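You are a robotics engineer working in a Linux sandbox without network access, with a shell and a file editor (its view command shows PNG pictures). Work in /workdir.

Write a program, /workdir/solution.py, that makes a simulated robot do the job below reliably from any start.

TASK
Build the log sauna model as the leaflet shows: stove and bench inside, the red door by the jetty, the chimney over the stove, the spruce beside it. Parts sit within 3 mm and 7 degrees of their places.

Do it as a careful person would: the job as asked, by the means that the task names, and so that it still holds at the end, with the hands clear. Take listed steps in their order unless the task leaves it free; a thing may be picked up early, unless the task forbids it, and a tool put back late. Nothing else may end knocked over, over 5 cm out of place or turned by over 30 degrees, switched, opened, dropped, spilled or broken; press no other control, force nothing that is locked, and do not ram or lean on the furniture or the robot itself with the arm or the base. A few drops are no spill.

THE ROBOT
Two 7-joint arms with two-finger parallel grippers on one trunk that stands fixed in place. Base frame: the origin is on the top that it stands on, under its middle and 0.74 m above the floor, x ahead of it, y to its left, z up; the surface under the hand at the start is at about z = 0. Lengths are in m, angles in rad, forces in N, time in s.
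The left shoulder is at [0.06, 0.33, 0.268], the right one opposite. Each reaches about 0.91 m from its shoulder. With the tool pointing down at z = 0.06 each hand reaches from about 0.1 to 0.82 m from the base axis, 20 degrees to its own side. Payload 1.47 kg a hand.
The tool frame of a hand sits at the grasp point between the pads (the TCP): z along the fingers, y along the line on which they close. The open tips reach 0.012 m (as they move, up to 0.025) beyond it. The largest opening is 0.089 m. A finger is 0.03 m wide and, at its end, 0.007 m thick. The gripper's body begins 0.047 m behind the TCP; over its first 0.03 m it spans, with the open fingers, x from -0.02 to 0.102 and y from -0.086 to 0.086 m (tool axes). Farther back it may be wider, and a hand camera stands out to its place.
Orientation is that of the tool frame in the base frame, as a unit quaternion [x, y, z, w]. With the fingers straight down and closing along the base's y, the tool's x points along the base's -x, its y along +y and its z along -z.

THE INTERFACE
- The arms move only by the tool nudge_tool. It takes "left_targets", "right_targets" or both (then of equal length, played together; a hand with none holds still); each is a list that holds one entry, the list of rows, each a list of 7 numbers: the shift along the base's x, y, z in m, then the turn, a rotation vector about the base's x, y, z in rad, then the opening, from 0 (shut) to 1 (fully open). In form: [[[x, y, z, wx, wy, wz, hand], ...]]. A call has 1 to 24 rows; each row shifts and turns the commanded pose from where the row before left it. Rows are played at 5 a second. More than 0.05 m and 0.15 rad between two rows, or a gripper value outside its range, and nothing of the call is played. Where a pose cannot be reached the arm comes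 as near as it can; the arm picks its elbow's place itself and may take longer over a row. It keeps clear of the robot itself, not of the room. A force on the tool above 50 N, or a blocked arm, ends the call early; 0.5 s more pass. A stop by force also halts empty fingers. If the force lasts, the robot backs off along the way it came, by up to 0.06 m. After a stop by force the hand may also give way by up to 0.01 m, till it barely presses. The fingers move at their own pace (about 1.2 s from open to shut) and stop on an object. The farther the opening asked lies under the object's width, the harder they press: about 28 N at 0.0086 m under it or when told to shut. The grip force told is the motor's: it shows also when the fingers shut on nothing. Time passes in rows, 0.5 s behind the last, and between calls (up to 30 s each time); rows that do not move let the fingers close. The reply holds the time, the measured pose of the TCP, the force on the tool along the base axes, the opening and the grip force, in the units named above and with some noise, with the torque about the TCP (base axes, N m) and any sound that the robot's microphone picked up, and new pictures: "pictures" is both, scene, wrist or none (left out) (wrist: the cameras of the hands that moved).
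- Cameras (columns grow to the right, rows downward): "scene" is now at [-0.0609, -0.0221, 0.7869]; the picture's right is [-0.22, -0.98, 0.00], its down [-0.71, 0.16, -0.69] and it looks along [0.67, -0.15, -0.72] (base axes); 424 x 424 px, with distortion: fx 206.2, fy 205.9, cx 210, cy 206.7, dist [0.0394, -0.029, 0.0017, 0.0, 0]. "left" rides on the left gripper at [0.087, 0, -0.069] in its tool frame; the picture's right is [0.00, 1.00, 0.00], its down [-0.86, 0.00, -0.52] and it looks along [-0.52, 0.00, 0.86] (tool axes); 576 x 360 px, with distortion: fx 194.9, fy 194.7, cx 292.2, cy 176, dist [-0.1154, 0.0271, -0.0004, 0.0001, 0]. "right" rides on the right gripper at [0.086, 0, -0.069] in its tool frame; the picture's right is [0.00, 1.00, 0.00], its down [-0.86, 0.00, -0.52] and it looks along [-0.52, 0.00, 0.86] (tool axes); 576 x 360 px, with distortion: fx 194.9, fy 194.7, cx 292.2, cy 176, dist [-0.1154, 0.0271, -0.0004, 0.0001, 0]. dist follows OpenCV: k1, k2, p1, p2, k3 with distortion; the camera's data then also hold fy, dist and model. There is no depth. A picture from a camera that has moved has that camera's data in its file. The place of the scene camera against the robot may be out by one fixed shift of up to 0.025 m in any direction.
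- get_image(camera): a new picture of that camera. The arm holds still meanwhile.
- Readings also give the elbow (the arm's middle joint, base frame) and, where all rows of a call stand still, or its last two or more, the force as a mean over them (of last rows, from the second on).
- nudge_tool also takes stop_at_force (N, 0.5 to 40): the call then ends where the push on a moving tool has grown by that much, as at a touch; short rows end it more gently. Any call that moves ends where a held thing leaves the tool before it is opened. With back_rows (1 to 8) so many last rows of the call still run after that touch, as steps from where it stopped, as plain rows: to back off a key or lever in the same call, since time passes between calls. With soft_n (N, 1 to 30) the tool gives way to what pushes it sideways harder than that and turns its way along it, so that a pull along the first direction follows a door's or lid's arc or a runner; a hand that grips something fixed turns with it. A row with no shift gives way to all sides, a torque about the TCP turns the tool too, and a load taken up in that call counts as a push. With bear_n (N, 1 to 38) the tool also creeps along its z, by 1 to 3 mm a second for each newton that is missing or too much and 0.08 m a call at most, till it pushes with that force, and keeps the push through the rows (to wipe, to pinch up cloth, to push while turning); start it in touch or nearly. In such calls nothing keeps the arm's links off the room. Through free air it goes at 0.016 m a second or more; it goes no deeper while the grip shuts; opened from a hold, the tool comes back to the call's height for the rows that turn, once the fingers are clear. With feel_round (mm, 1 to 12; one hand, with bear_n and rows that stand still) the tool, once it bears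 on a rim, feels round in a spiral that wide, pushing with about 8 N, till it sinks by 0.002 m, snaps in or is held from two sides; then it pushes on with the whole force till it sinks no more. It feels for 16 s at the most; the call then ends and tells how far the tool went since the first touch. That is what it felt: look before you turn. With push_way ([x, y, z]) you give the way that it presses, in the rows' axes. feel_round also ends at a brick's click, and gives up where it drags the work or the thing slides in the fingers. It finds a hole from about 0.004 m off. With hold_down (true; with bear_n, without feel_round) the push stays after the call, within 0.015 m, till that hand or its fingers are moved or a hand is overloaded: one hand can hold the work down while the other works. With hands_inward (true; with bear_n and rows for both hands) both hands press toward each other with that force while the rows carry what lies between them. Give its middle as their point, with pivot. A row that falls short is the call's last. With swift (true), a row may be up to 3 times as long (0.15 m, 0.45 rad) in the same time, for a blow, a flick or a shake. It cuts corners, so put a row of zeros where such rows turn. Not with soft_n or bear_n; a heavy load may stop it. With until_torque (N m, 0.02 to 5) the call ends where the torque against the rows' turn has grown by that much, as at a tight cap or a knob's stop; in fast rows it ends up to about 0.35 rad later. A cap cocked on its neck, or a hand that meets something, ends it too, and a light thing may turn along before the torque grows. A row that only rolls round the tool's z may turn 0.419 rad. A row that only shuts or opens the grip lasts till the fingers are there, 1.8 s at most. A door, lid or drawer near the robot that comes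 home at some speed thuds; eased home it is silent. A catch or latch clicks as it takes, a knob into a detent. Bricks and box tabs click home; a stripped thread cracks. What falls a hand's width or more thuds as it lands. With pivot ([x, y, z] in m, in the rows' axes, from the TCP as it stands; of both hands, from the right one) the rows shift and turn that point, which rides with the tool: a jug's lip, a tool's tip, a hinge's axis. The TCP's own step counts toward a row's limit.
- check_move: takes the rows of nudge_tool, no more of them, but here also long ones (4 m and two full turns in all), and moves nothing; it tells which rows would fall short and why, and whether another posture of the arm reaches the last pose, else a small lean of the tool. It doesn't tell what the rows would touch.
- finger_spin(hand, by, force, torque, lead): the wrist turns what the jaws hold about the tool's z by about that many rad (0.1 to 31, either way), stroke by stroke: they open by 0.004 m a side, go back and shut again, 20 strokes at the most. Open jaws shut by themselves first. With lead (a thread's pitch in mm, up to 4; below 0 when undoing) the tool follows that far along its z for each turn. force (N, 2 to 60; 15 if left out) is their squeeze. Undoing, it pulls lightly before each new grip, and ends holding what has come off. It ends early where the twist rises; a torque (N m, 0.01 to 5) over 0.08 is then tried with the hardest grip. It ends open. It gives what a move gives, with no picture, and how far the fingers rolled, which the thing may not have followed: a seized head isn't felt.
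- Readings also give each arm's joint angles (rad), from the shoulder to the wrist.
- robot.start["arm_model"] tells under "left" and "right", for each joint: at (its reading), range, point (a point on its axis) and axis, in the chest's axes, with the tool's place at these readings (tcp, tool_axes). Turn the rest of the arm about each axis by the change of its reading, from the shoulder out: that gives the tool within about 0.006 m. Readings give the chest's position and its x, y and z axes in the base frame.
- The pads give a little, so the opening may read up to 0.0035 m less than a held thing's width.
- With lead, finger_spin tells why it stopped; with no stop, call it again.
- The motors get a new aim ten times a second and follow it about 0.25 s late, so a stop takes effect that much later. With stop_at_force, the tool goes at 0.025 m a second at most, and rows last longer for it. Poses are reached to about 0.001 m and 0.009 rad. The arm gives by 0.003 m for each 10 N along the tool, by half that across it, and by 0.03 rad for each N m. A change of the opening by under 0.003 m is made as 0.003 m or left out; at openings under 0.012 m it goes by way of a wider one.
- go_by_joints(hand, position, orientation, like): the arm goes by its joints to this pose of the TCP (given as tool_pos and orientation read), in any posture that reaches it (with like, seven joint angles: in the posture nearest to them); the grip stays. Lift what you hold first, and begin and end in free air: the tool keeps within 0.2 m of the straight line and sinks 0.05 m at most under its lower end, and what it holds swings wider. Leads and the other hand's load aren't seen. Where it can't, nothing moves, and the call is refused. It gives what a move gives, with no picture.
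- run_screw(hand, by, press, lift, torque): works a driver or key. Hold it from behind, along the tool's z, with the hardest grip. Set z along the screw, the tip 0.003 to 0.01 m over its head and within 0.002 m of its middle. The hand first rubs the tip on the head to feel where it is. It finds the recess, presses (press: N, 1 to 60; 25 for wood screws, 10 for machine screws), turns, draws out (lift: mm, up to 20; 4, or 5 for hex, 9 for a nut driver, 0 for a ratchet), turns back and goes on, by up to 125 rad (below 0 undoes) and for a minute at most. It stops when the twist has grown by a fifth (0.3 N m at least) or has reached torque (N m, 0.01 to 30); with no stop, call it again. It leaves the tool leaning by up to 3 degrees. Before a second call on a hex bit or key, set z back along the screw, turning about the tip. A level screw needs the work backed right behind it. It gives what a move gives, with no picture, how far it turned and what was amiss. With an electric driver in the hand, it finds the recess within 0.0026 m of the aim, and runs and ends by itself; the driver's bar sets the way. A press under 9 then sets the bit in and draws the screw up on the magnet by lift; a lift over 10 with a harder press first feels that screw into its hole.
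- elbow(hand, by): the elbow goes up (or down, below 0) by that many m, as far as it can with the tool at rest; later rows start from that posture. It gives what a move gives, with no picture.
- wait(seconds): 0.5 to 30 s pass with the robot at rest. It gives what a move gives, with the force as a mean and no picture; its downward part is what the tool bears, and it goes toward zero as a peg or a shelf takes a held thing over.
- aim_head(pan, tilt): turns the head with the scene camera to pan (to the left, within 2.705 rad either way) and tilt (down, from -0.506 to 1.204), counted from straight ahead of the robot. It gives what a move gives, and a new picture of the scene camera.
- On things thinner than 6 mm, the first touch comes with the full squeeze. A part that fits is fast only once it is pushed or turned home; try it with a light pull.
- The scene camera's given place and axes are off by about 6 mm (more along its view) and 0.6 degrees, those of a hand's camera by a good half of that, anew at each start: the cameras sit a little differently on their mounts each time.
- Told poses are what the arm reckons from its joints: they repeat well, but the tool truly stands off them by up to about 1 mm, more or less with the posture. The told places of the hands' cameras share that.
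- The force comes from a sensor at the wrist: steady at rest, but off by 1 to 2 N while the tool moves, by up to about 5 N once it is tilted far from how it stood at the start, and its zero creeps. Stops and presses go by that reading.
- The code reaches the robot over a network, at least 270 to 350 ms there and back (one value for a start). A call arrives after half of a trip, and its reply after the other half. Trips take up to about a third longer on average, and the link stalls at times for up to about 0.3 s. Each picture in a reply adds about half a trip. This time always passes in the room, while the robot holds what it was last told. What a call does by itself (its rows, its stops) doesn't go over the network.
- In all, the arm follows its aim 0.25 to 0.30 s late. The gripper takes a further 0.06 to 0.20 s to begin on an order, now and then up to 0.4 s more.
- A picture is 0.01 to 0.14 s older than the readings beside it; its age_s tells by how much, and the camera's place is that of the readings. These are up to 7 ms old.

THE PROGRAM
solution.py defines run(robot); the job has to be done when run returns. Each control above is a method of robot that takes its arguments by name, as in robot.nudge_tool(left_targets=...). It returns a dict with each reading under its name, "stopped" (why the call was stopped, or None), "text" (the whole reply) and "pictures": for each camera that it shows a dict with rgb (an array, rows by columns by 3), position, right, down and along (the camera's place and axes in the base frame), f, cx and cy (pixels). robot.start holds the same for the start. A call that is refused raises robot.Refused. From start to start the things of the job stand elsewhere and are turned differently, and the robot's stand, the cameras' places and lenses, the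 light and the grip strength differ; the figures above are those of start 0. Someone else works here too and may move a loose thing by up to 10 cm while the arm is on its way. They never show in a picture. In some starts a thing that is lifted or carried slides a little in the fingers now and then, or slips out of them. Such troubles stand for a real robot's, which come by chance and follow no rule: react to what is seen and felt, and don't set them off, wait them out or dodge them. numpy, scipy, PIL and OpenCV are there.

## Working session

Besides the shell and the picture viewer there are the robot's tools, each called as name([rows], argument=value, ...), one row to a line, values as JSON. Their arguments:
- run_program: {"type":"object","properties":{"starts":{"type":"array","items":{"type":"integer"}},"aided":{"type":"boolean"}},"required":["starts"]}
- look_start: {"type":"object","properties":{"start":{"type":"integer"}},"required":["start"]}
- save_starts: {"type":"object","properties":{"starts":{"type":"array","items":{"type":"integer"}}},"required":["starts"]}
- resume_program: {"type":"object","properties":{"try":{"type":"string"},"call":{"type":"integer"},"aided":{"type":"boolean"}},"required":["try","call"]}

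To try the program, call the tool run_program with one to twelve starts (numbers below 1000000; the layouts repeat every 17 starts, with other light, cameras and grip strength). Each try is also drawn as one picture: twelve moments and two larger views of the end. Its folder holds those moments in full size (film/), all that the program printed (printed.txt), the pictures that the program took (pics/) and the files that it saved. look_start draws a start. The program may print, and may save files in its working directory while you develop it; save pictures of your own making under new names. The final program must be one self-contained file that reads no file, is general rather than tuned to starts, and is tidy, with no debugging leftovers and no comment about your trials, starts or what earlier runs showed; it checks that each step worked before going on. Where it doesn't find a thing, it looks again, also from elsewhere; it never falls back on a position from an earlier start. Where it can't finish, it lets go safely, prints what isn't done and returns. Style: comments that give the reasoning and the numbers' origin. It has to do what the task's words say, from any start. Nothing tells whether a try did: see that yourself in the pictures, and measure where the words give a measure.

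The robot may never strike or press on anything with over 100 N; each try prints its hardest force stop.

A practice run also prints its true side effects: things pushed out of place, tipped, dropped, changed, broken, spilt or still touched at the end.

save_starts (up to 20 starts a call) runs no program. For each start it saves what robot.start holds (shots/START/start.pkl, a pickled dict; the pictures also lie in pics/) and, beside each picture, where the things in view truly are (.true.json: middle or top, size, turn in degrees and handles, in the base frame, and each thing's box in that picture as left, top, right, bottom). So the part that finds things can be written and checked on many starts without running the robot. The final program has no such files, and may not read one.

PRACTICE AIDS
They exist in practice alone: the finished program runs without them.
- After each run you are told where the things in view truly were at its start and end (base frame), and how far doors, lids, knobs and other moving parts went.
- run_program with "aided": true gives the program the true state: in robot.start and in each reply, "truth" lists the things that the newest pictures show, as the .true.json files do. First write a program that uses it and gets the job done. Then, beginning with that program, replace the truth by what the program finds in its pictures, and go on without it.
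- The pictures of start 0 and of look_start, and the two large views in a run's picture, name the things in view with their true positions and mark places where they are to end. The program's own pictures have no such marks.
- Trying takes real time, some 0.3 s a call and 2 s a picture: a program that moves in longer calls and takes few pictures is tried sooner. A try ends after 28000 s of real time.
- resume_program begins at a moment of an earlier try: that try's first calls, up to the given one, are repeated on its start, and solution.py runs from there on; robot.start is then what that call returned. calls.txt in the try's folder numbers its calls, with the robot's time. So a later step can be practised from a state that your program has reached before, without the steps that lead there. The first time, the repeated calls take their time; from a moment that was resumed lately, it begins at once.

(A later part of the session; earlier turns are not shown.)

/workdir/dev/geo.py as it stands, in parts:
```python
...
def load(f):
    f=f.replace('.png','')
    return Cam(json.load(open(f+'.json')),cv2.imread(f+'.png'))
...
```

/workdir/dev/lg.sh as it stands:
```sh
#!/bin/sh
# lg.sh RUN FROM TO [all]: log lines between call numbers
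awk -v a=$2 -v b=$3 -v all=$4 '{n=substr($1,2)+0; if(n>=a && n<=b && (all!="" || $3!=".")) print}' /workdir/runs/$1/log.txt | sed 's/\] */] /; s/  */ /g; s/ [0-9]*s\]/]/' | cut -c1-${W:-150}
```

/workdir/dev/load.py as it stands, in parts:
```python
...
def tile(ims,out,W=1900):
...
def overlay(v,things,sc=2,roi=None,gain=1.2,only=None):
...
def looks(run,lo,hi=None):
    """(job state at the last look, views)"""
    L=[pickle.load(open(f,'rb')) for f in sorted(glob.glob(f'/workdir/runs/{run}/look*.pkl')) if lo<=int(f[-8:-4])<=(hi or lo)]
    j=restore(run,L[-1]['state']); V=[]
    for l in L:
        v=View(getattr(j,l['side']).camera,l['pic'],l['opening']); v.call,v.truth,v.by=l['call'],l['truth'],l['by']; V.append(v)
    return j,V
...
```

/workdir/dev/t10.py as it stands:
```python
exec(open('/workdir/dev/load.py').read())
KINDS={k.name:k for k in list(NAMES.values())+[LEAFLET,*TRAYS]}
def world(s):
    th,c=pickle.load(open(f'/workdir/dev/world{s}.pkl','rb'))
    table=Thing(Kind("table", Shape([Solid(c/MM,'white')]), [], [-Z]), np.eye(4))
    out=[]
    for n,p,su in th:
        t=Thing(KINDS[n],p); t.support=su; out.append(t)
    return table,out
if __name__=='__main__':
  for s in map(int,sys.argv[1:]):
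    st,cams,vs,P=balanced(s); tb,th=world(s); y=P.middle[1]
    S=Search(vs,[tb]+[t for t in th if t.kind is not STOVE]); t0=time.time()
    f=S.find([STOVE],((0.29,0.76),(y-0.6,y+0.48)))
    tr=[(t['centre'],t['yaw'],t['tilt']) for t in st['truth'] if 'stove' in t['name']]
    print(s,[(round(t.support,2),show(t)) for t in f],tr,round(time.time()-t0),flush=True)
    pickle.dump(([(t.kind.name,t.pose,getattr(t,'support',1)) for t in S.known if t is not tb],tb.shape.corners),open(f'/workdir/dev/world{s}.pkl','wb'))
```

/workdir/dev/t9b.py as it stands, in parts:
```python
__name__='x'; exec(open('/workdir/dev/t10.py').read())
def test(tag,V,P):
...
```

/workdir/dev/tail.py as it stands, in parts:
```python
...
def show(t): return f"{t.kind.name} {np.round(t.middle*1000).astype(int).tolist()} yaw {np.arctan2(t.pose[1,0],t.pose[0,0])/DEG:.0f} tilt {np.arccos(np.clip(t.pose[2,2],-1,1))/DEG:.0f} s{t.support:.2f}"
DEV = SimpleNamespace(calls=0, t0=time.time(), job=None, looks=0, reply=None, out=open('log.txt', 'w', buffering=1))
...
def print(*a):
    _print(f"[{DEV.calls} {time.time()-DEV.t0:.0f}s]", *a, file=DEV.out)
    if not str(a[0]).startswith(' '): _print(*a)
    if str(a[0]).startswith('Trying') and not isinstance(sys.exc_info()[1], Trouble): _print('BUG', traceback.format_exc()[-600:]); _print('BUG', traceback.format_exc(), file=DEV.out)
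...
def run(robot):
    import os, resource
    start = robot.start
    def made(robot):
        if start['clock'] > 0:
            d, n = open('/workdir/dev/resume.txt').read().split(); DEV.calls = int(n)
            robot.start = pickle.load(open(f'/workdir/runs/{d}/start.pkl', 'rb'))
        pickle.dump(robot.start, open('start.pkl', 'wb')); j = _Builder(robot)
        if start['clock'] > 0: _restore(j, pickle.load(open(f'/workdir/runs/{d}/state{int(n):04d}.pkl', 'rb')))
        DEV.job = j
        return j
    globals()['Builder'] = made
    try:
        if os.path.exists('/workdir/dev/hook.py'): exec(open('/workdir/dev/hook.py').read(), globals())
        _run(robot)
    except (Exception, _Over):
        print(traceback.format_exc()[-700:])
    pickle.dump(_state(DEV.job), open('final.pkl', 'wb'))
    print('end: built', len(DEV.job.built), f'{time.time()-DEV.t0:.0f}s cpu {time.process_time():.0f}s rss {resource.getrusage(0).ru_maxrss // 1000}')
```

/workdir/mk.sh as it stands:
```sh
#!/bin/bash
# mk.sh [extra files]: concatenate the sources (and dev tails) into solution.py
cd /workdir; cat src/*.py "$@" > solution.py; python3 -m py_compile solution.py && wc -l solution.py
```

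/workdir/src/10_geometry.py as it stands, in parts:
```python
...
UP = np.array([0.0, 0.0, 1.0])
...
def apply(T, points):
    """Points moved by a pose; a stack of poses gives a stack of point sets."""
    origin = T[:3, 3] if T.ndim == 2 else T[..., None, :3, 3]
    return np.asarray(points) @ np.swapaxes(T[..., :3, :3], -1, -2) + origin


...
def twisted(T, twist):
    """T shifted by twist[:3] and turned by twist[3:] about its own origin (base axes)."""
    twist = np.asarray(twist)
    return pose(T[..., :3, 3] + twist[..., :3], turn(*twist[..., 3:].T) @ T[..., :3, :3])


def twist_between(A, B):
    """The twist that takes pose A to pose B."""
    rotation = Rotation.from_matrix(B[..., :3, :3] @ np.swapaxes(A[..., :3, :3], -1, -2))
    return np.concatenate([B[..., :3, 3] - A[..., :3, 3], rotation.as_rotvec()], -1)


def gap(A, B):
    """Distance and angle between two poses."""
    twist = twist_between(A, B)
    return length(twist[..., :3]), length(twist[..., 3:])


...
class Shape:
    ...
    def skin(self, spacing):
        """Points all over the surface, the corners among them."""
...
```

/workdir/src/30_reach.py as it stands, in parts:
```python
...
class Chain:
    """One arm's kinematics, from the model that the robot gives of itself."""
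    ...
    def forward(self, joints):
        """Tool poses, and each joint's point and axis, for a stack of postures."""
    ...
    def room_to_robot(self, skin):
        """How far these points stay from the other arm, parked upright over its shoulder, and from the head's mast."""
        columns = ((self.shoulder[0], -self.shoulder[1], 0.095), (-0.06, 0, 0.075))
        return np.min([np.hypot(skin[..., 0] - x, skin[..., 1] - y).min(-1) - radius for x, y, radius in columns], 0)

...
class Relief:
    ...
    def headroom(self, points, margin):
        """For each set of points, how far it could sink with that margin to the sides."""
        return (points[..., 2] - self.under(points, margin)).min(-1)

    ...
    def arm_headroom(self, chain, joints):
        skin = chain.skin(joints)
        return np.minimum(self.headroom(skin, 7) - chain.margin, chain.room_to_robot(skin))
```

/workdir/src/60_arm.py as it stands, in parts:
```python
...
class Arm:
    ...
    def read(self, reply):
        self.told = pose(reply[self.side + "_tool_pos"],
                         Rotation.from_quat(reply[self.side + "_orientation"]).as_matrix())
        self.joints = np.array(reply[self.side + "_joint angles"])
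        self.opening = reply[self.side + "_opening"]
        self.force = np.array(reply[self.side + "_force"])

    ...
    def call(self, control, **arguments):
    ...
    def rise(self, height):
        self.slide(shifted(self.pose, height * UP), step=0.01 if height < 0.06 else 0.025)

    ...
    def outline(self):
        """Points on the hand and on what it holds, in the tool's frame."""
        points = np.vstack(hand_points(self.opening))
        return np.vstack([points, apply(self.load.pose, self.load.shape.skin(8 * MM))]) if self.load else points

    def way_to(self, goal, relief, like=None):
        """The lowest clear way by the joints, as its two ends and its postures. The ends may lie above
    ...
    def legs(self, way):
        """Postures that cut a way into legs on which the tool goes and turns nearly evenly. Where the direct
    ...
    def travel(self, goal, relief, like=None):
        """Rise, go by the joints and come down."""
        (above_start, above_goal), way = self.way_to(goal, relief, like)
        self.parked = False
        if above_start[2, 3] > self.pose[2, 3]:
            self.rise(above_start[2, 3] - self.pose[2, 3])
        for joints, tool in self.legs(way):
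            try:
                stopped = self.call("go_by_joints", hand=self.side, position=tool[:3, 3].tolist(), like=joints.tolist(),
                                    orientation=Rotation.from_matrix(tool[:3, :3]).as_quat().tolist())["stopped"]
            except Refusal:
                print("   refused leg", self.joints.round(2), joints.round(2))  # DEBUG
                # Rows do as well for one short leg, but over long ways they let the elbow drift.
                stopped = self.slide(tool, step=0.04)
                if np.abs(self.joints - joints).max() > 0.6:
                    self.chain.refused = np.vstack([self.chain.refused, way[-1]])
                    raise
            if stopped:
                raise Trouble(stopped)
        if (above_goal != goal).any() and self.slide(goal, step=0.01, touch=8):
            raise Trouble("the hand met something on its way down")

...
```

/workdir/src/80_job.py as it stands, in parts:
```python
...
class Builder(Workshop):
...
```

```bash
cd /workdir && sed -n 180,184p runs/021_start36/calls.txt | cut -c1-300; cat > dev/t9.py <<'E'
__name__='x'; exec(open('/workdir/dev/t10.py').read())
import re
def measures(ch,s,e):
    T=ch.forward(np.linspace(s,e,30))[0]; up=T[0,:3,:3].T@UP
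    tilt=np.arccos(np.clip((T[:,:3,:3]@up)[:,2],-1,1)); sl=np.arccos(-T[:,2,2])
    even=twisted(T[0],np.linspace(0,twist_between(T[0],T[-1]),30)); d,a=gap(even,T)
    return f"tilt max {tilt.max():.2f} end {tilt[-1]:.2f} | slant {sl[0]:.2f} {sl[-1]:.2f} range {sl.min():.2f} {sl.max():.2f} | dev {d.max():.3f} {a.max():.2f} turn {gap(T[0],T[-1])[1]:.2f} z {T[0,2,3]:.3f} {T[-1,2,3]:.3f} {T[:,2,3].min():.3f} xy {T[0,:2,3].round(2)} {T[-1,:2,3].round(2)}"
for f in sorted(glob.glob('/workdir/runs/02[01]*/log.txt')):
    ch=Chain(pickle.load(open(f.replace('log.txt','start.pkl'),'rb')),'right')
    for l in open(f):
        if 'refused leg' in l:
            a=re.findall(r'\[([^\]]*)\]',l); s,e=(np.array(x.split(),float) for x in a[1:3]); print(f[14:25],a[0].split()[0],measures(ch,s,e))
E
python3 dev/t9.py
```

```text
180 481.2 s nudge_tool
181 483.6 s nudge_tool
182 485.9 s go_by_joints
183 489.5 s nudge_tool
184 491.9 s nudge_tool
020_start35 132 tilt max 0.32 end 0.32 | slant 0.52 0.20 range 0.20 0.52 | dev 0.011 0.07 turn 1.02 z 0.185 0.157 0.157 xy [ 0.6 -0.9] [ 0.64 -0.68]
021_start36 182 tilt max 0.96 end 0.96 | slant 0.57 1.02 range 0.57 1.02 | dev 0.021 0.05 turn 1.06 z 0.142 0.185 0.142 xy [ 0.58 -0.24] [ 0.59 -0.42]
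021_start36 219 tilt max 1.10 end 1.10 | slant 0.52 0.72 range 0.48 0.72 | dev 0.035 0.07 turn 1.98 z 0.183 0.160 0.156 xy [ 0.44 -0.  ] [ 0.57 -0.16]
021_start37 107 tilt max 0.56 end 0.52 | slant 0.27 0.79 range 0.16 0.79 | dev 0.037 3.06 turn 3.14 z 0.159 0.159 0.137 xy [0.26 0.15] [0.23 0.15]
021_start38 681 tilt max 1.25 end 1.25 | slant 0.76 0.63 range 0.19 1.02 | dev 0.186 0.78 turn 1.62 z 0.236 0.213 0.197 xy [ 0.54 -0.27] [ 0.57 -0.39]
021_start38 683 tilt max 0.67 end 0.67 | slant 0.79 0.94 range 0.79 0.94 | dev 0.009 0.06 turn 0.68 z 0.200 0.209 0.200 xy [ 0.68 -0.41] [ 0.75 -0.44]
021_start38 684 tilt max 0.76 end 0.76 | slant 0.93 0.89 range 0.89 0.96 | dev 0.022 0.10 turn 0.77 z 0.209 0.207 0.205 xy [ 0.75 -0.43] [ 0.73 -0.47]
021_start38 685 tilt max 0.45 end 0.45 | slant 0.90 0.88 range 0.88 0.90 | dev 0.034 0.07 turn 0.95 z 0.209 0.146 0.146 xy [ 0.74 -0.47] [ 0.71 -0.23]
021_start38 686 tilt max 1.75 end 1.75 | slant 0.87 0.92 range 0.86 0.93 | dev 0.051 0.08 turn 2.73 z 0.141 0.271 0.141 xy [ 0.71 -0.22] [ 0.7  -0.34]
021_start38 688 tilt max 0.47 end 0.47 | slant 0.91 1.26 range 0.91 1.26 | dev 0.017 0.08 turn 0.49 z 0.264 0.317 0.264 xy [ 0.7  -0.34] [ 0.83 -0.29]
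021_start38 689 tilt max 0.82 end 0.82 | slant 0.93 1.17 range 0.93 1.17 | dev 0.031 0.08 turn 1.01 z 0.266 0.323 0.266 xy [ 0.71 -0.33] [ 0.72 -0.45]
021_start38 690 tilt max 0.80 end 0.80 | slant 1.16 0.83 range 0.83 1.16 | dev 0.050 0.10 turn 0.95 z 0.321 0.237 0.237 xy [ 0.72 -0.45] [ 0.56 -0.49]
```

```bash
cd /workdir && cat > dev/hook.py <<'E'
def _run(robot):
    j = Builder(robot); arm = j.right; rng = np.random.default_rng(1); R = []
    arm.rise(0.15)
    good = np.array([0.2, 0.1, 0, 2.0, 0, 0.9, 0]); T = arm.chain.forward(good[None])[0][0]
    relief = j.relief()
    def go(q):
        T = arm.chain.forward(q[None])[0][0]; s = arm.joints.copy(); t0 = DEV.reply['clock']
        try:
            arm.call("go_by_joints", hand='right', position=T[:3, 3].tolist(), like=q.tolist(), orientation=Rotation.from_matrix(T[:3, :3]).as_quat().tolist()); ok = True
        except Refusal: ok = False
        R.append((s, q, arm.joints.copy(), ok, DEV.reply['clock'] - t0)); pickle.dump(R, open('legs.pkl', 'wb'))
    while len(R) < 260:
        q = arm.joints + rng.normal(size=7) * np.array([.3, .3, 0, .4, .8, .7, 1.0]) * rng.choice([0.3, 0.6, 1.0]); q[2] = np.clip(q[2] * 0.7, -0.5, 0.5)
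        way = np.linspace(arm.joints, q, 20); T = arm.chain.forward(way)[0]; p = T[-1, :3, 3]
        if not (0.45 < p[0] < 0.7 and -0.45 < p[1] < 0.0 and 0.24 < p[2] < 0.4 and T[:, 2, 3].min() > 0.22 and T[-1, 2, 2] < -0.55 and abs(q[6]) < 2.7 and abs(q[4]) < 2 and (q > arm.chain.low).all() and (q < arm.chain.high).all()): continue
        even = twisted(T[0], np.linspace(0, twist_between(T[0], T[-1]), 20)); d, a = gap(even, T)
        if a.max() > 0.25 or relief.arm_headroom(arm.chain, way[5:]).min() < 0.02: continue
        go(q)
E
echo "021_start36 183" > dev/resume.txt; ls runs/021_start36/state0183.pkl; ./mk.sh dev/tail.py
```

```text
runs/021_start36/state0183.pkl
2443 solution.py
```

resume_program(try="021_start36", call=184, aided=true)

```text
start 36: the program ran to its end; ended at 961 s after 261 calls; force stops 0; side effects: sauna stove is still touched; picture: runs/022_start36/film.png
truly, at the start (base frame, m): sauna plinth middle [0.589, -0.444, 0.015], turned -15.0 degrees; model stove middle [0.722, -0.874, 0.011], turned 13.0 degrees; model sauna bench middle [0.622, -0.782, 0.025], turned 100.0 degrees; door log middle [0.67, -0.215, 0.019], turned 90.0 degrees; long log middle [0.626, -0.215, 0.019], turned 90.0 degrees; short log middle [0.653, -0.676, 0.019], turned 90.0 degrees; short log middle [0.607, -0.676, 0.019], turned 90.0 degrees; door log middle [0.582, -0.215, 0.019], turned 90.0 degrees; long log middle [0.538, -0.215, 0.019], turned 90.0 degrees; short log middle [0.561, -0.676, 0.019], turned 90.0 degrees; short log middle [0.515, -0.676, 0.019], turned 90.0 degrees; door log middle [0.494, -0.215, 0.019], turned 90.0 degrees; long log middle [0.45, -0.215, 0.019], turned 90.0 degrees; model gable middle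 [0.469, -0.676, 0.03], turned 90.0 degrees; model gable middle [0.423, -0.676, 0.03], turned 90.0 degrees; model roof middle [0.47, -0.867, 0.039], turned -41.0 degrees
truly, at the end (base frame, m): sauna plinth middle [0.589, -0.444, 0.015], turned -15.0 degrees; model stove middle [0.439, -0.022, 0.267], turned -74.0 degrees; model sauna bench middle [0.622, -0.782, 0.025], turned 100.0 degrees; door log middle [0.67, -0.215, 0.019], turned 90.0 degrees; long log middle [0.626, -0.215, 0.019], turned 90.0 degrees; short log middle [0.653, -0.676, 0.019], turned 90.0 degrees; short log middle [0.607, -0.676, 0.019], turned 90.0 degrees; door log middle [0.582, -0.215, 0.019], turned 90.0 degrees; long log middle [0.538, -0.215, 0.019], turned 90.0 degrees; short log middle [0.561, -0.676, 0.019], turned 90.0 degrees; short log middle [0.515, -0.676, 0.019], turned 90.0 degrees; door log middle [0.494, -0.215, 0.019], turned 90.0 degrees; long log middle [0.45, -0.215, 0.019], turned 90.0 degrees; model gable middle [0.469, -0.676, 0.03], turned 90.0 degrees; model gable middle [0.423, -0.676, 0.03], turned 90.0 degrees; model roof middle [0.47, -0.867, 0.039], turned -41.0 degrees
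end: built 0 1016s cpu 20s rss 135
```

```bash
cd /workdir && cat > dev/t9.py <<'E'
__name__='x'; exec(open('/workdir/dev/t10.py').read())
R=pickle.load(open('runs/022_start36/legs.pkl','rb')); ch=Chain(pickle.load(open('runs/021_start36/start.pkl','rb')),'right')
rows=[]
for s,e,got,ok,dt in R:
    way=np.linspace(s,e,30); T=ch.forward(way)[0]; up=T[0,:3,:3].T@UP
    tilt=np.arccos(np.clip((T[:,:3,:3]@up)[:,2],-1,1)); sl=np.arccos(-T[:,2,2])
    even=twisted(T[0],np.linspace(0,twist_between(T[0],T[-1]),30)); d,a=gap(even,T)
    rows.append((ok,np.abs(got-e).max() if ok else -1,dt,a.max(),d.max(),tilt.max()-tilt[-1],tilt[-1],sl.max()-max(sl[0],sl[-1]),min(sl[0],sl[-1])-sl.min(),sl[0],sl[-1],s[5],e[5],np.abs(e-s).max()))
A=np.array(rows); print(len(A),A[:,0].sum(),(A[:,1]>0.3).sum())
np.set_printoptions(precision=2)
print('ok off dt adev ddev tiltover tiltend slover slunder sl0 sl1 q6 q6 dq')
print(A[A[:,0]==0][:40]); print(A[A[:,1]>0.3][:20]); G=A[(A[:,0]==1)&(A[:,1]<0.3)]; print(np.percentile(G,[0,50,90,100],axis=0))
E
python3 dev/t9.py
```

```text
260 255.0 0
ok off dt adev ddev tiltover tiltend slover slunder sl0 sl1 q6 q6 dq
[[ 0.   -1.    0.    0.1   0.11  0.    0.31  0.03  0.    1.02  0.9  -0.66  0.83  1.62]
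 [ 0.   -1.    0.    0.24  0.15  0.02  0.45  0.09  0.    1.02  0.74 -0.66  1.13  1.79]
 [ 0.   -1.    0.    0.06  0.09  0.    1.    0.    0.    1.02  0.83 -0.66  0.02  1.62]
 [ 0.   -1.    0.    0.13  0.13  0.    0.96  0.08  0.    1.02  0.99 -0.66  1.02  1.68]
 [ 0.   -1.    0.    0.01  0.    0.    0.76  0.    0.    0.96  0.75 -0.29  0.02  0.77]]
[]
[[ 1.    0.    1.1   0.    0.    0.    0.01  0.    0.    0.08  0.08 -0.66 -0.34  0.07]
 [ 1.    0.02  1.6   0.01  0.    0.    0.31  0.    0.    0.6   0.61  1.57  1.57  0.36]
 [ 1.    0.07  2.3   0.04  0.01  0.    0.61  0.    0.01  0.93  0.92  2.17  2.16  0.73]
 [ 1.    0.2  22.4   0.13  0.11  0.02  1.47  0.    0.15  1.02  0.98  2.52  2.52  1.72]]
```

```bash
cd /workdir && python3 - <<'E'
import pickle,numpy as np
np.set_printoptions(precision=2,suppress=True,linewidth=200)
R=pickle.load(open('/workdir/runs/022_start36/legs.pkl','rb'))
for k,(s,e,got,ok,dt) in enumerate(R):
    if not ok or dt>3.5 or k<9: print(k,s,e,ok,round(dt,1))
E
python3 - <<'E'
s=open('/workdir/dev/hook.py').read()
s=s.replace("rng.choice([0.3, 0.6, 1.0]); q[2] = np.clip(q[2] * 0.7, -0.5, 0.5)","rng.choice([0.5, 1.0, 1.5]); q[2] = q[2] * 0.8").replace("abs(q[4]) < 2 and","abs(q[4]) < 2 and abs(q[5]) < 0.9 and").replace("0.45 < p[0] < 0.7 and -0.45 < p[1] < 0.0 and 0.24 < p[2] < 0.4 and T[:, 2, 3].min() > 0.22 and T[-1, 2, 2] < -0.55","0.45 < p[0] < 0.72 and -0.5 < p[1] < 0.0 and 0.16 < p[2] < 0.3 and T[:, 2, 3].min() > 0.15 and T[-1, 2, 2] < -0.45").replace("< 260","< 220")
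s=s.replace("if a.max() > 0.25","if a.max() > rng.choice([0.08,0.08,0.3]) or np.abs(q-arm.joints).max()<0.6")
open('/workdir/dev/hook.py','w').write(s)
E
```

```text
0 [ 1.44  0.55 -2.12  2.06 -1.81 -0.66  2.08] [ 1.1   0.13 -0.5   2.08 -1.1   0.83  1.49] False 0.0
1 [ 1.44  0.55 -2.12  2.06 -1.81 -0.66  2.08] [ 1.33  0.09 -0.5   2.03 -0.78  1.13  2.36] False 0.0
2 [ 1.44  0.55 -2.12  2.06 -1.81 -0.66  2.08] [ 0.78  0.09 -0.5   2.22 -1.07  0.02  2.4 ] False 0.0
3 [ 1.44  0.55 -2.12  2.06 -1.81 -0.66  2.08] [ 1.38  0.16 -0.5   2.03 -1.1   1.02  0.81] False 0.0
4 [ 1.44  0.55 -2.12  2.06 -1.81 -0.66  2.08] [ 0.97 -0.13 -0.5   2.27 -1.29  0.65  1.7 ] True 22.4
5 [ 0.92 -0.12 -0.45  2.27 -1.29  0.65  1.7 ] [ 0.93  0.02 -0.32  2.16 -0.93  0.71  1.72] True 1.6
6 [ 0.99  0.02 -0.38  2.16 -0.93  0.71  1.72] [ 1.02 -0.11 -0.26  2.19 -0.95  0.61  1.52] True 2.1
7 [ 1.04 -0.11 -0.29  2.19 -0.95  0.62  1.52] [ 0.88 -0.16 -0.2   2.16 -0.75  0.64  1.57] True 2.1
8 [ 0.92 -0.16 -0.24  2.15 -0.75  0.65  1.57] [ 0.89 -0.26 -0.17  2.29 -0.97  0.63  1.36] True 1.3
145 [ 0.01  0.01  0.13  2.47 -0.04 -0.29 -0.24] [ 0.07  0.01  0.09  2.36 -0.24  0.02 -1.  ] False 0.0
```

resume_program(try="021_start36", call=184, aided=true)

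```text
start 36: the program ran to its end; ended at 925 s after 221 calls; force stops 0; side effects: sauna stove is still touched; picture: runs/023_start36/film.png
truly, at the start (base frame, m): sauna plinth middle [0.589, -0.444, 0.015], turned -15.0 degrees; model stove middle [0.722, -0.874, 0.011], turned 13.0 degrees; model sauna bench middle [0.622, -0.782, 0.025], turned 100.0 degrees; door log middle [0.67, -0.215, 0.019], turned 90.0 degrees; long log middle [0.626, -0.215, 0.019], turned 90.0 degrees; short log middle [0.653, -0.676, 0.019], turned 90.0 degrees; short log middle [0.607, -0.676, 0.019], turned 90.0 degrees; door log middle [0.582, -0.215, 0.019], turned 90.0 degrees; long log middle [0.538, -0.215, 0.019], turned 90.0 degrees; short log middle [0.561, -0.676, 0.019], turned 90.0 degrees; short log middle [0.515, -0.676, 0.019], turned 90.0 degrees; door log middle [0.494, -0.215, 0.019], turned 90.0 degrees; long log middle [0.45, -0.215, 0.019], turned 90.0 degrees; model gable middle [0.469, -0.676, 0.03], turned 90.0 degrees; model gable middle [0.423, -0.676, 0.03], turned 90.0 degrees; model roof middle [0.47, -0.867, 0.039], turned -41.0 degrees
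truly, at the end (base frame, m): sauna plinth middle [0.589, -0.444, 0.015], turned -15.0 degrees; model stove middle [0.589, -0.08, 0.178], turned -9.0 degrees; model sauna bench middle [0.622, -0.782, 0.025], turned 100.0 degrees; door log middle [0.67, -0.215, 0.019], turned 90.0 degrees; long log middle [0.626, -0.215, 0.019], turned 90.0 degrees; short log middle [0.653, -0.676, 0.019], turned 90.0 degrees; short log middle [0.607, -0.676, 0.019], turned 90.0 degrees; door log middle [0.582, -0.215, 0.019], turned 90.0 degrees; long log middle [0.538, -0.215, 0.019], turned 90.0 degrees; short log middle [0.561, -0.676, 0.019], turned 90.0 degrees; door log middle [0.494, -0.215, 0.019], turned 90.0 degrees; long log middle [0.45, -0.215, 0.019], turned 90.0 degrees; model roof middle [0.47, -0.867, 0.039], turned -41.0 degrees; model chimney middle [0.405, -0.26, 0.03], turned 90.0 degrees; model spruce middle [0.395, -0.162, 0.043], turned 53.0 degrees; log board middle [0.535, -0.215, 0.005], turned 90.0 degrees
end: built 0 513s cpu 4s rss 136
```

```bash
cd /workdir && sed -i 's/022_start36/023_start36/' dev/t9.py && cat >> dev/t9.py <<'E'
for k,(s,e,got,ok,dt) in enumerate(R):
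    if not ok or dt>4.5: print(k,s,e,ok,round(dt,1))
E
python3 dev/t9.py
```

```text
220 189.0 0
ok off dt adev ddev tiltover tiltend slover slunder sl0 sl1 q6 q6 dq
[[ 0.   -1.    0.    0.07  0.02  0.    0.36  0.03  0.    0.74  0.77  0.37 -0.1   0.67]
 [ 0.   -1.    0.    0.08  0.04  0.    0.31  0.    0.    0.55  0.82  0.44 -0.38  0.82]
 [ 0.   -1.    0.    0.04  0.04  0.    0.51  0.01  0.    0.72  0.91  0.32 -0.3   0.74]
 [ 0.   -1.    0.    0.01  0.01  0.    1.11  0.    0.02  0.94  0.85 -0.23  0.15  0.7 ]
 [ 0.   -1.    0.    0.04  0.01  0.    1.13  0.    0.    0.94  0.74 -0.23 -0.    1.32]
 [ 0.   -1.    0.    0.04  0.01  0.    1.17  0.    0.    0.94  0.8  -0.23 -0.15  1.01]
 [ 0.   -1.    0.    0.16  0.02  0.    1.62  0.    0.    0.85  0.82 -0.35 -0.16  3.33]
 [ 0.   -1.    0.    0.13  0.04  0.    0.78  0.    0.    0.85  0.67 -0.35  0.07  1.38]
 [ 0.   -1.    0.    0.17  0.04  0.    1.41  0.    0.    0.91  0.67 -0.44 -0.07  1.79]
 [ 0.   -1.    0.    0.06  0.01  0.    0.83  0.    0.    0.89  0.58 -0.39  0.21  0.71]
 [ 0.   -1.    0.    0.22  0.07  0.    0.72  0.    0.    0.89  0.4  -0.39  0.56  1.23]
 [ 0.   -1.    0.    0.05  0.02  0.    0.29  0.03  0.    0.88  0.89 -0.22 -0.04  1.13]
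 [ 0.   -1.    0.    0.01  0.    0.    0.74  0.    0.    0.88  0.96 -0.22 -0.27  1.31]
 [ 0.   -1.    0.    0.02  0.01  0.    0.47  0.02  0.    0.88  0.89 -0.22 -0.54  0.74]
 [ 0.   -1.    0.    0.02  0.    0.    0.86  0.    0.    0.88  0.79 -0.22 -0.11  1.09]
 [ 0.   -1.    0.    0.09  0.02  0.    1.08  0.    0.    0.97  0.74  0.3  -0.4   1.03]
 [ 0.   -1.    0.    0.05  0.03  0.    0.65  0.03  0.    0.97  0.96  0.3  -0.1   0.63]
 [ 0.   -1.    0.    0.05  0.02  0.    0.54  0.    0.09  0.97  0.98  0.3  -0.38  0.68]
 [ 0.   -1.    0.    0.1   0.03  0.    1.24  0.    0.    0.66  1.01 -0.05 -0.4   1.19]
 [ 0.   -1.    0.    0.01  0.    0.    0.64  0.    0.    0.74  0.78 -0.04 -0.24  0.76]
 [ 0.   -1.    0.    0.07  0.04  0.    1.41  0.    0.08  0.74  0.93 -0.04  0.42  1.22]
 [ 0.   -1.    0.    0.02  0.02  0.    0.74  0.    0.    0.81  0.71 -0.1  -0.11  1.36]
 [ 0.   -1.    0.    0.05  0.01  0.    0.52  0.    0.    0.94  0.86 -0.61 -0.13  0.7 ]
 [ 0.   -1.    0.    0.1   0.05  0.    1.32  0.    0.05  1.08  0.75 -0.55  0.67  1.22]
 [ 0.   -1.    0.    0.01  0.    0.    0.63  0.    0.    0.62  0.68  0.09  0.    0.65]
 [ 0.   -1.    0.    0.06  0.01  0.    1.52  0.    0.    0.96  1.03 -0.44 -0.28  1.16]
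 [ 0.   -1.    0.    0.2   0.06  0.    0.47  0.    0.    0.95  0.5  -0.62  0.38  1.02]
 [ 0.   -1.    0.    0.01  0.01  0.    1.1   0.    0.    0.84  0.79 -0.25 -0.29  1.83]
 [ 0.   -1.    0.    0.03  0.01  0.    0.94  0.    0.    0.84  0.92 -0.25 -0.14  0.69]
 [ 0.   -1.    0.    0.1   0.02  0.    0.13  0.    0.05  1.04  0.98 -0.83 -0.15  0.84]
 [ 0.   -1.    0.    0.04  0.03  0.    1.81  0.    0.09  0.99  1.08 -0.46  0.5   1.44]]
[]
[[ 1.    0.    1.7   0.    0.    0.    0.07  0.    0.    0.14  0.14 -0.88 -0.89  0.6 ]
 [ 1.    0.04  2.1   0.03  0.01  0.    0.57  0.    0.    0.8   0.79  0.31  0.31  0.77]
 [ 1.    0.1   3.    0.07  0.02  0.    1.07  0.    0.02  1.    0.99  0.77  0.76  1.29]
 [ 1.    0.23  3.9   0.17  0.04  0.03  1.68  0.05  0.24  1.09  1.09  0.9   0.9   1.9 ]]
10 [ 0.15  0.13 -0.21  2.23 -1.23  0.37 -0.08] [-0.01 -0.   -0.16  2.35 -1.9  -0.1   0.58] False 0.0
21 [ 0.51 -0.1  -0.04  2.37  0.56  0.44  1.54] [ 0.4  -0.23 -0.03  2.72  1.32 -0.38  1.77] False 0.0
32 [-0.36  0.06  0.13  2.29 -1.17  0.32  0.02] [-0.26 -0.06  0.11  2.22 -1.91 -0.3  -0.41] False 0.0
37 [-0.06 -0.42  0.06  2.73 -1.14 -0.23 -1.98] [-0.03 -0.34  0.05  2.65 -1.64  0.15 -2.68] False 0.0
38 [-0.06 -0.42  0.06  2.73 -1.14 -0.23 -1.98] [ 0.15 -0.26  0.05  2.67 -0.72 -0.   -0.67] False 0.0
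39 [-0.06 -0.42  0.06  2.73 -1.14 -0.23 -1.98] [ 0.12 -0.36  0.05  2.84 -0.46 -0.15 -0.97] False 0.0
48 [ 0.32 -0.03  0.26  2.67 -0.28 -0.35 -2.08] [-0.14 -0.07  0.21  2.49 -0.93 -0.16  1.25] False 0.0
49 [ 0.32 -0.03  0.26  2.67 -0.28 -0.35 -2.08] [ 0.15 -0.04  0.21  2.48  1.09  0.07 -2.3 ] False 0.0
51 [ 0.2  -0.04  0.21  2.69 -0.35 -0.44 -2.69] [-0.29  0.11  0.17  2.42  0.27 -0.07 -0.91] False 0.0
69 [-0.09 -0.09 -0.1   2.65 -0.81 -0.39  2.14] [-0.25 -0.15 -0.08  2.58 -0.82  0.21  1.43] False 0.0
70 [-0.09 -0.09 -0.1   2.65 -0.81 -0.39  2.14] [ 0.   -0.12 -0.08  2.41  0.42  0.56  1.62] False 0.0
73 [ 0.07 -0.29 -0.14  2.61 -1.49 -0.22  1.74] [-0.02 -0.29 -0.11  2.58 -0.56 -0.04  0.61] False 0.0
74 [ 0.07 -0.29 -0.14  2.61 -1.49 -0.22  1.74] [ 0.03 -0.02 -0.11  2.36 -1.08 -0.27  0.43] False 0.0
75 [ 0.07 -0.29 -0.14  2.61 -1.49 -0.22  1.74] [-0.34 -0.22 -0.11  2.46 -1.86 -0.54  2.48] False 0.0
76 [ 0.07 -0.29 -0.14  2.61 -1.49 -0.22  1.74] [ 0.03 -0.3  -0.11  2.66 -1.5  -0.11  0.65] False 0.0
80 [-0.03 -0.03 -0.15  2.19 -1.44  0.3   1.18] [-0.24 -0.03 -0.12  2.48 -1.67 -0.4   2.21] False 0.0
81 [-0.03 -0.03 -0.15  2.19 -1.44  0.3   1.18] [ 0.33 -0.28 -0.12  2.43 -1.91 -0.1   0.55] False 0.0
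82 [-0.03 -0.03 -0.15  2.19 -1.44  0.3   1.18] [-0.03 -0.21 -0.12  2.6  -1.07 -0.38  0.97] False 0.0
103 [ 0.09  0.04  0.    2.49 -0.48 -0.05 -0.39] [-0.43 -0.15  0.    2.45 -1.3  -0.4  -1.58] False 0.0
106 [-0.27 -0.03 -0.07  2.46 -0.72 -0.04 -1.74] [-0.23  0.07 -0.06  2.5  -0.65 -0.24 -0.98] False 0.0
107 [-0.27 -0.03 -0.07  2.46 -0.72 -0.04 -1.74] [-0.19 -0.23 -0.06  2.66 -1.94  0.42 -2.28] False 0.0
179 [ 0.5   0.15 -0.02  2.29 -0.09 -0.1  -0.8 ] [ 0.65  0.02 -0.02  2.45  1.27 -0.11 -0.93] False 0.0
191 [-0.41  0.2   0.06  2.55 -0.73 -0.61  2.54] [-0.29 -0.07  0.05  2.47 -0.32 -0.13  1.84] False 0.0
195 [ 0.18  0.06 -0.11  2.51  0.55 -0.55  1.77] [ 0.41 -0.37 -0.09  2.5   0.89  0.67  2.37] False 0.0
197 [ 0.12  0.01 -0.07  2.43  0.6   0.09  2.04] [ 0.26 -0.03 -0.05  2.49  1.08  0.    2.69] False 0.0
201 [-0.33  0.47 -0.01  2.1  -0.56 -0.44  1.25] [-0.24  0.27 -0.01  1.94 -1.3  -0.28  0.09] False 0.0
204 [-0.56 -0.2  -0.01  2.85 -1.06 -0.62 -0.15] [-0.24 -0.32 -0.01  2.58 -0.05  0.38 -0.82] False 0.0
206 [-0.51 -0.36 -0.    2.75 -1.3  -0.25  0.55] [-0.57  0.04 -0.    2.48 -1.12 -0.29 -1.28] False 0.0
207 [-0.51 -0.36 -0.    2.75 -1.3  -0.25  0.55] [-0.62 -0.4  -0.    2.57 -1.99 -0.14  0.12] False 0.0
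210 [-0.37  0.27  0.04  2.16 -1.58 -0.83  0.27] [-0.35  0.11  0.04  2.04 -1.66 -0.15  1.11] False 0.0
216 [-0.44  0.15  0.02  2.   -1.73 -0.46  1.81] [ 0.03  0.04  0.01  2.29 -1.98  0.5   0.38] False 0.0
```

```bash
cd /workdir && cat > dev/t9.py <<'E'
__name__='x'; exec(open('/workdir/dev/t10.py').read())
R=pickle.load(open('runs/023_start36/legs.pkl','rb'))[5:]+pickle.load(open('runs/022_start36/legs.pkl','rb'))[5:]; ch=Chain(pickle.load(open('runs/021_start36/start.pkl','rb')),'right')
F=[];Y=[]
for s,e,got,ok,dt in R:
    way=np.linspace(s,e,30); T,P,Ax=ch.forward(way)
    J=np.concatenate([np.cross(Ax,T[:,None,:3,3]-P),0.3*Ax],2); sv=np.linalg.svd(J,compute_uv=False)[:,-1]
    sk=ch.skin(way); up=T[0,:3,:3].T@UP; tilt=np.arccos(np.clip((T[:,:3,:3]@up)[:,2],-1,1))
    f=dict(svmin=sv.min(),svend=sv[-1],svstart=sv[0],q6min=way[:,5].min(),aq6=np.abs(way[:,5]).min(),q6end=e[5],aq6end=abs(e[5]),q4max=way[:,3].max(),room=ch.room_to_robot(sk).min(),skinz=sk[...,2].min(),tilt=tilt[-1],wz=P[:,5,2].min(),wzend=P[-1,5,2],wx=P[:,5,0].min(),wxend=P[-1,5,0],zend=T[-1,2,3],zmin=T[:,2,3].min(),dz=T[-1,2,3]-T[0,2,3],dq7=abs(e[6]-s[6]),dq5=abs(e[4]-s[4]),dq6=abs(e[5]-s[5]),q5=abs(e[4]),slant=np.arccos(-T[:,2,2]).max(),dist=gap(T[0],T[-1])[0],turn=gap(T[0],T[-1])[1])
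    F.append(f);Y.append(ok)
Y=np.array(Y)
from scipy.stats import rankdata
for k in F[0]:
    x=np.array([f[k] for f in F])[:215]; y=Y[:215]; r=rankdata(x); auc=(r[~y].mean()-((~y).sum()+1)/2)/y.sum()
    print(f"{k:8s} auc {auc:.2f} refused",np.percentile(x[~y],[0,25,75,100]),'ok',np.percentile(x[y],[0,25,75,100]))
E
python3 dev/t9.py
```

```text
svmin    auc 0.07 refused [0.001 0.004 0.011 0.022] ok [0.001 0.024 0.083 0.117]
svend    auc 0.19 refused [0.005 0.011 0.036 0.105] ok [0.006 0.04  0.098 0.128]
svstart  auc 0.20 refused [0.005 0.015 0.05  0.078] ok [0.005 0.039 0.097 0.126]
q6min    auc 0.18 refused [-0.833 -0.421 -0.23   0.004] ok [-0.885 -0.126  0.477  0.866]
aq6      auc 0.20 refused [0.    0.003 0.133 0.28 ] ok [0.    0.065 0.528 0.866]
q6end    auc 0.27 refused [-0.545 -0.276  0.04   0.667] ok [-0.885 -0.02   0.619  0.895]
aq6end   auc 0.29 refused [0.002 0.108 0.381 0.667] ok [0.001 0.219 0.636 0.895]
q4max    auc 0.76 refused [2.101 2.484 2.675 2.85 ] ok [1.73  2.154 2.512 2.85 ]
room     auc 0.43 refused [0.148 0.166 0.178 0.194] ok [0.15  0.17  0.178 0.202]
skinz    auc 0.72 refused [0.195 0.219 0.219 0.221] ok [0.188 0.218 0.219 0.222]
tilt     auc 0.69 refused [0.126 0.532 1.151 1.81 ] ok [0.067 0.346 0.764 1.684]
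wz       auc 0.32 refused [0.257 0.316 0.37  0.435] ok [0.257 0.344 0.4   0.464]
wzend    auc 0.42 refused [0.312 0.348 0.397 0.444] ok [0.257 0.355 0.42  0.491]
wx       auc 0.27 refused [0.249 0.296 0.358 0.465] ok [0.249 0.337 0.446 0.533]
wxend    auc 0.26 refused [0.272 0.322 0.38  0.496] ok [0.25  0.359 0.461 0.567]
zend     auc 0.48 refused [0.168 0.186 0.273 0.3  ] ok [0.16  0.193 0.264 0.299]
zmin     auc 0.49 refused [0.16  0.175 0.222 0.285] ok [0.156 0.178 0.232 0.292]
dz       auc 0.48 refused [-0.108 -0.04   0.031  0.132] ok [-0.135 -0.045  0.036  0.136]
dq7      auc 0.60 refused [0.137 0.571 1.144 3.327] ok [0.004 0.418 0.846 1.896]
dq5      auc 0.59 refused [0.011 0.353 0.748 1.376] ok [0.002 0.209 0.706 1.696]
dq6      auc 0.67 refused [0.005 0.166 0.645 1.215] ok [0.002 0.077 0.352 0.831]
q5       auc 0.68 refused [0.048 0.768 1.664 1.988] ok [0.003 0.325 1.229 1.961]
slant    auc 0.62 refused [0.682 0.862 0.964 1.078] ok [0.262 0.761 0.96  1.093]
dist     auc 0.57 refused [0.048 0.084 0.197 0.366] ok [0.01  0.077 0.149 0.456]
turn     auc 0.69 refused [0.305 0.845 1.599 3.021] ok [0.089 0.551 1.163 2.277]
```

```bash
cd /workdir && rm dev/hook.py; cat > dev/t9.py <<'E'
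__name__='x'; exec(open('/workdir/dev/t10.py').read())
j,V=looks('021_start37',98,125)
print([v.call for v in V]); 
for t in j.things: 
    if t.kind.name in('leaflet','spruce','chimney','narrow tray'): print(show(t))
print([(t['name'],t['centre']) for t in V[1].truth if 'log' not in t['name']])
tile([overlay(v,j.fixtures[1:],1) for v in V[:4]],'v/a.png',1200)
j,V=looks('021_start37',118); arm=j.right
s=np.array([2.26,0.55,-0.83,2.15,-0.68,0.67,2.06]); e=np.array([0.35,0.01,0,2.41,-1.75,0.21,-1.18])
way=np.linspace(s,e,20); T=arm.chain.forward(way)[0]; R=j.relief()
print(np.c_[T[:,:3,3],R.headroom(apply(T,arm.outline()),20),R.arm_headroom(arm.chain,way)][:10])
E
python3 dev/t9.py
```

```text
[98, 106, 111, 118, 125]
leaflet [253, -184, 130] yaw 1 tilt 0
narrow tray [522, 80, 4] yaw 4 tilt 0
chimney [404, -8, 29] yaw 2 tilt 0
spruce [368, 109, 41] yaw 37 tilt 0
[('sauna plinth', [0.536, -0.151, 0.015]), ('model stove', [0.255, 0.152, 0.011]), ('model sauna bench', [0.644, -0.525, 0.025]), ('model gable', [0.472, -0.378, 0.03]), ('model gable', [0.426, -0.378, 0.03]), ('model roof', [0.432, -0.61, 0.035])]
[[ 0.232  0.154  0.08   0.047 -0.021]
 [ 0.257  0.145  0.076  0.041  0.005]
 [ 0.28   0.135  0.074  0.036  0.029]
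 [ 0.302  0.125  0.072 -0.034 -0.014]
 [ 0.323  0.114  0.071 -0.044 -0.052]
 [ 0.343  0.103  0.072 -0.046 -0.06 ]
 [ 0.362  0.091  0.074 -0.045 -0.054]
 [ 0.381  0.078  0.076 -0.028 -0.032]
 [ 0.398  0.065  0.08   0.    -0.003]
 [ 0.415  0.051  0.085  0.01   0.029]]
```

View /workdir/v/a.png

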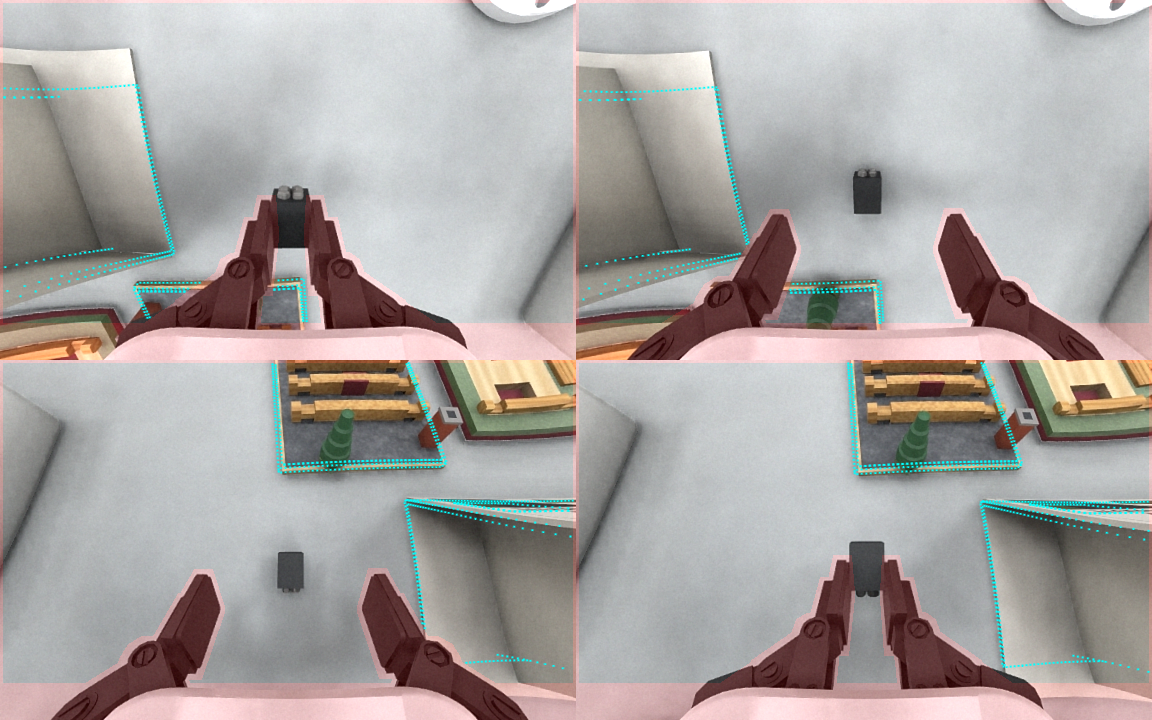

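```bash
cd /workdir && cat >> dev/t9.py <<'E'
print('---'); 
j,V=looks('021_start37',118); arm=j.right; R=j.relief(); print(arm.joints)
goal=arm.chain.forward(e[None])[0][0]
ends,way=arm.way_to(goal,R,e[None]); T=arm.chain.forward(way)[0]
print(ends[:,:3,3]); print(np.c_[T[:,:3,3],R.headroom(apply(T,arm.outline()),20),R.arm_headroom(arm.chain,way)][:16:2]); print([ (q.round(2),t[:3,3].round(3)) for q,t in arm.legs(way)])
E
python3 dev/t9.py | sed -n '/---/,$p'
```

```text
---
[ 2.257  0.55  -0.829  2.152 -0.675  0.667  2.063]
[[ 0.232  0.152  0.16 ]
 [ 0.528 -0.135  0.16 ]]
[[ 0.232  0.152  0.16   0.127 -0.009]
 [ 0.258  0.147  0.157  0.122  0.013]
 [ 0.284  0.139  0.154  0.118  0.036]
 [ 0.308  0.131  0.152  0.044  0.058]
 [ 0.331  0.121  0.15   0.036  0.058]
 [ 0.353  0.11   0.148  0.034 -0.   ]
 [ 0.374  0.099  0.148  0.038  0.006]
 [ 0.394  0.086  0.147  0.044  0.016]]
[(array([ 0.4 ,  0.01, -0.02,  2.4 , -1.71,  0.23, -1.11]), array([ 0.527, -0.125,  0.16 ])), (array([ 0.35,  0.01,  0.  ,  2.41, -1.74,  0.21, -1.19]), array([ 0.528, -0.135,  0.16 ]))]
```

```bash
cd /workdir && W=170 dev/lg.sh 021_start36 83 236 | grep -v '\] way ' | cut -c1-160 | tail -42; echo; W=170 dev/lg.sh 021_start36 545 615 | grep -v '\] way '| cut -c1-160
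```

```text
[129] take right stove [463, 0, 10] yaw -3 tilt 90 s0.98 cost 5.7 final True handover False slant [30, 60] grip [-25. -0. 37.] w 22
[133] confirm False stove [463, 0, 10] yaw -3 tilt 90 s0.00 [0. 0. 0. 0. 0. 0.] 0
[133] examine stove [463, 0, 10] yaw -3 tilt 90 s0.00
[141] confirm False stove [463, 0, 10] yaw -3 tilt 90 s0.00 [0. 0. 0. 0. 0. 0.] 0
[141] find_near stove [463. 0. 10.]
[146] note find_near stove [538, 69, 10] yaw 178 tilt 90 s0.64
[146] Trying again, since the stove did not show where it had been seen.
[146] == step 0 stove 1
[146] take right stove [538, 69, 10] yaw 178 tilt 90 s0.64 cost 21.8 final False handover False slant [15, 15] grip [-21. -6. 17.] w 35
[149] confirm True stove [538, 68, 11] yaw 169 tilt 90 s0.67 [ 0.2 -1.3 0.8 0.7 -0.2 -0.2] 0
[156] load 0.77 [-0.6 0. 0.3 -0.5 2.7 -2.2] 34.7
[161] load 0.61 [-0.4 0. 0.4 -0.6 4.6 -1.8] 34.7
[165] short -0.4 [ 0.6 0.5 -0.4 0.8 -1.6 -0.8] [0.1 0.2 0.4]
[169] let go 0.6 [-0.8 -1.8 -0.4 11.7 2. 1. ]
[169] == step 0 stove 1
[169] take right stove [462, -1, 10] yaw 92 tilt 91 s0.60 cost 5.7 final True handover False slant [31, 60] grip [-25. -0. 37.] w 22
[173] confirm True stove [462, -4, 10] yaw 92 tilt 91 s0.30 [ 0.1 -2.6 0.1 1.3 0. -4.2] 0
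[180] load 0.31 [-0.8 -0. 0.5 0.9 25.3 -0.8] 22.1
[182] refused leg [ 0.29 0.1 -0.06 2.44 0.53 0.04 0.73] [-0.08 0.17 0. 2.64 0.24 -0.7 -0.09]
[183] Trying again, since the robot refused a move: it found no way there; nothing moved.
[183] == step 0 stove 2
[183] unload right stove False False
[189] load 0.22 [-0. -0. 0.2 -0.4 4.2 0.5] 22.1
[189] Trying again, since the stove sits in the fingers in no way that can be made out.
[189] == step 0 stove 3
[189] unload right stove False True
[199] let go 0.25 [-1.1 0.4 -0. 0. -2.4 10. ]
[199] examine stove [454, 1, 17] yaw 1 tilt 58 s0.25
[207] confirm False stove [454, 1, 17] yaw 1 tilt 58 s0.17 [0. 0. 0. 0. 0. 0.] 0
[207] note examine stove [457, 2, 10] yaw -63 tilt 90 s0.68
[207] == step 0 stove 3
[207] take right stove [457, 2, 10] yaw -63 tilt 90 s0.68 cost 6.2 final True handover False slant [30, 60] grip [-25. -0. 37.] w 22
[211] confirm True stove [457, 1, 10] yaw -65 tilt 90 s0.46 [ 0.6 -0.1 -0.2 0.1 0.1 1.5] 0
[218] load 0.85 [-0.5 -0.1 -0.2 -1.8 -2.9 -2.4] 22.1
[219] refused leg [ 0.75 -0.03 0.06 2.34 -0.72 0.57 -1.77] [ 0.29 0.1 -0.01 2.52 -0.17 -0.2 -0.77]
[223] load 0.85 [ 0. -0.1 -0. -0.7 3.5 -1.2] 22.1
[223] plinth 0.95 [-0.9 2.3 0. 0. -0. 1.5]
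[227] short -0.7 [ 0.4 0.4 -0.7 -1. -2.4 4.8] [0.7 0.4 2. ]
[231] let go 0.93 [ 0.2 -0.2 0. -0.8 -2.9 -1.4]
[231] == step 1 bench 0
[231] take right bench [623, -780, 25] yaw 100 tilt 0 s0.79 cost 2.0 final True handover False slant [15, 15] grip [ 6. -0. 37.] w 44
[235] confirm True bench [622, -780, 25] yaw 100 tilt 0 s0.62 [-0.8 -0.2 -0.3 -3.7 -0.7 3.4] 0

[545] let go 0.81 [ 0. -0.2 -0.5 -0.7 2. 2. ]
[545] == step 15 chimney 0
[545] take right chimney [405, -258, 29] yaw -89 tilt 0 s0.71 cost 3.6 final True handover False slant [0, 0] grip [ 0. -0. 59.] w 20
[548] confirm True chimney [405, -259, 29] yaw -90 tilt 0 s0.76 [ -0.1 -0.4 -0.1 1.5 -0.4 -18. ] 0
[555] load 0.93 [-0.4 -0.1 0. -0.7 -2.2 -1.3] 20.0
[559] load 1.0 [ 0.1 -0. -0.1 0.8 3.1 -0.5] 20.0
[559] plinth 0.99 [-0.2 -0.1 -0. -0. 0. -0.9]
[563] short 10.0 [ 0.6 0.5 10. -0.8 -1.6 -4.3] [-0.5 0. -0.8]
[565] load 1.0 [ 0.5 -0. -0.1 0.5 8.3 -0.1] 20.0
[565] plinth 0.99 [ 0.2 -0.3 -0. 0. 0. 0.4]
[569] short 10.1 [ 0. -0.6 10.1 -1.3 -4. 2.7] [-0.3 -0.2 -0.5]
[571] load 1.0 [ 0.2 0. -0.2 0.7 0.2 -0. ] 20.0
[571] plinth 0.99 [-0. -0.1 -0. 0. 0. 0.2]
[575] short 12.1 [-0.2 0.3 12.1 0.6 0.1 2.6] [-0.1 0.2 -0.5]
[577] load 1.0 [ 0.1 0.1 -0.2 -2. 1.9 2.3] 20.0
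[577] plinth 0.99 [ 0.2 0.3 -0. -0. 0. -0.7]
[581] short 12.6 [-0.5 0. 12.6 -6.8 0.2 0.9] [-0.7 0. 0.1]
[583] load 1.0 [ 0.4 0.1 -0.2 -2. 5.8 1.4] 20.0
[583] plinth 0.96 [-0.4 -0.1 -0. 0. 0. 0. ]
[587] short 11.9 [ 0. -0.1 11.9 -4.3 -0.7 -1.2] [-0.6 0.1 -0.5]
[588] Trying again, since the chimney does not go down into its place.
[588] == step 15 chimney 1
[588] unload right chimney False False
[591] load 0.92 [-0.1 -0. -0.2 -0.7 -7.9 0.4] 20.0
[591] plinth 0.89 [-0.2 0.7 -0. -0. 0. -2.4]
[595] short 0.7 [-0.8 -0.6 0.7 0.6 -8. 3.1] [-0.5 0.1 0.1]
[599] let go 0.93 [ 0. -0.5 -0.6 4.1 7.1 -1. ]
[599] == step 16 spruce 0
[599] take right spruce [395, -161, 42] yaw 53 tilt 0 s0.48 cost 4.1 final True handover False slant [15, 15] grip [ 3. -0. 45.] w 28
[602] confirm True spruce [396, -158, 43] yaw 53 tilt 0 s0.41 [1.3 2. 0.9 0. 1.2 3.7] 0
[609] foot 1.0 0.3 0.98 0.3
[609] load 0.7 [ -2.4 -0.1 1.1 -7.9 -15.8 -4.2] 28.8
[613] foot 0.74 0.21 0.98 -0.1
[613] load 0.56 [-0.4 0. 0.5 0.9 -1.8 0.9] 28.8
[613] plinth 0.91 [ 0.5 -0.6 -0. 0. 0. 0.6]
```

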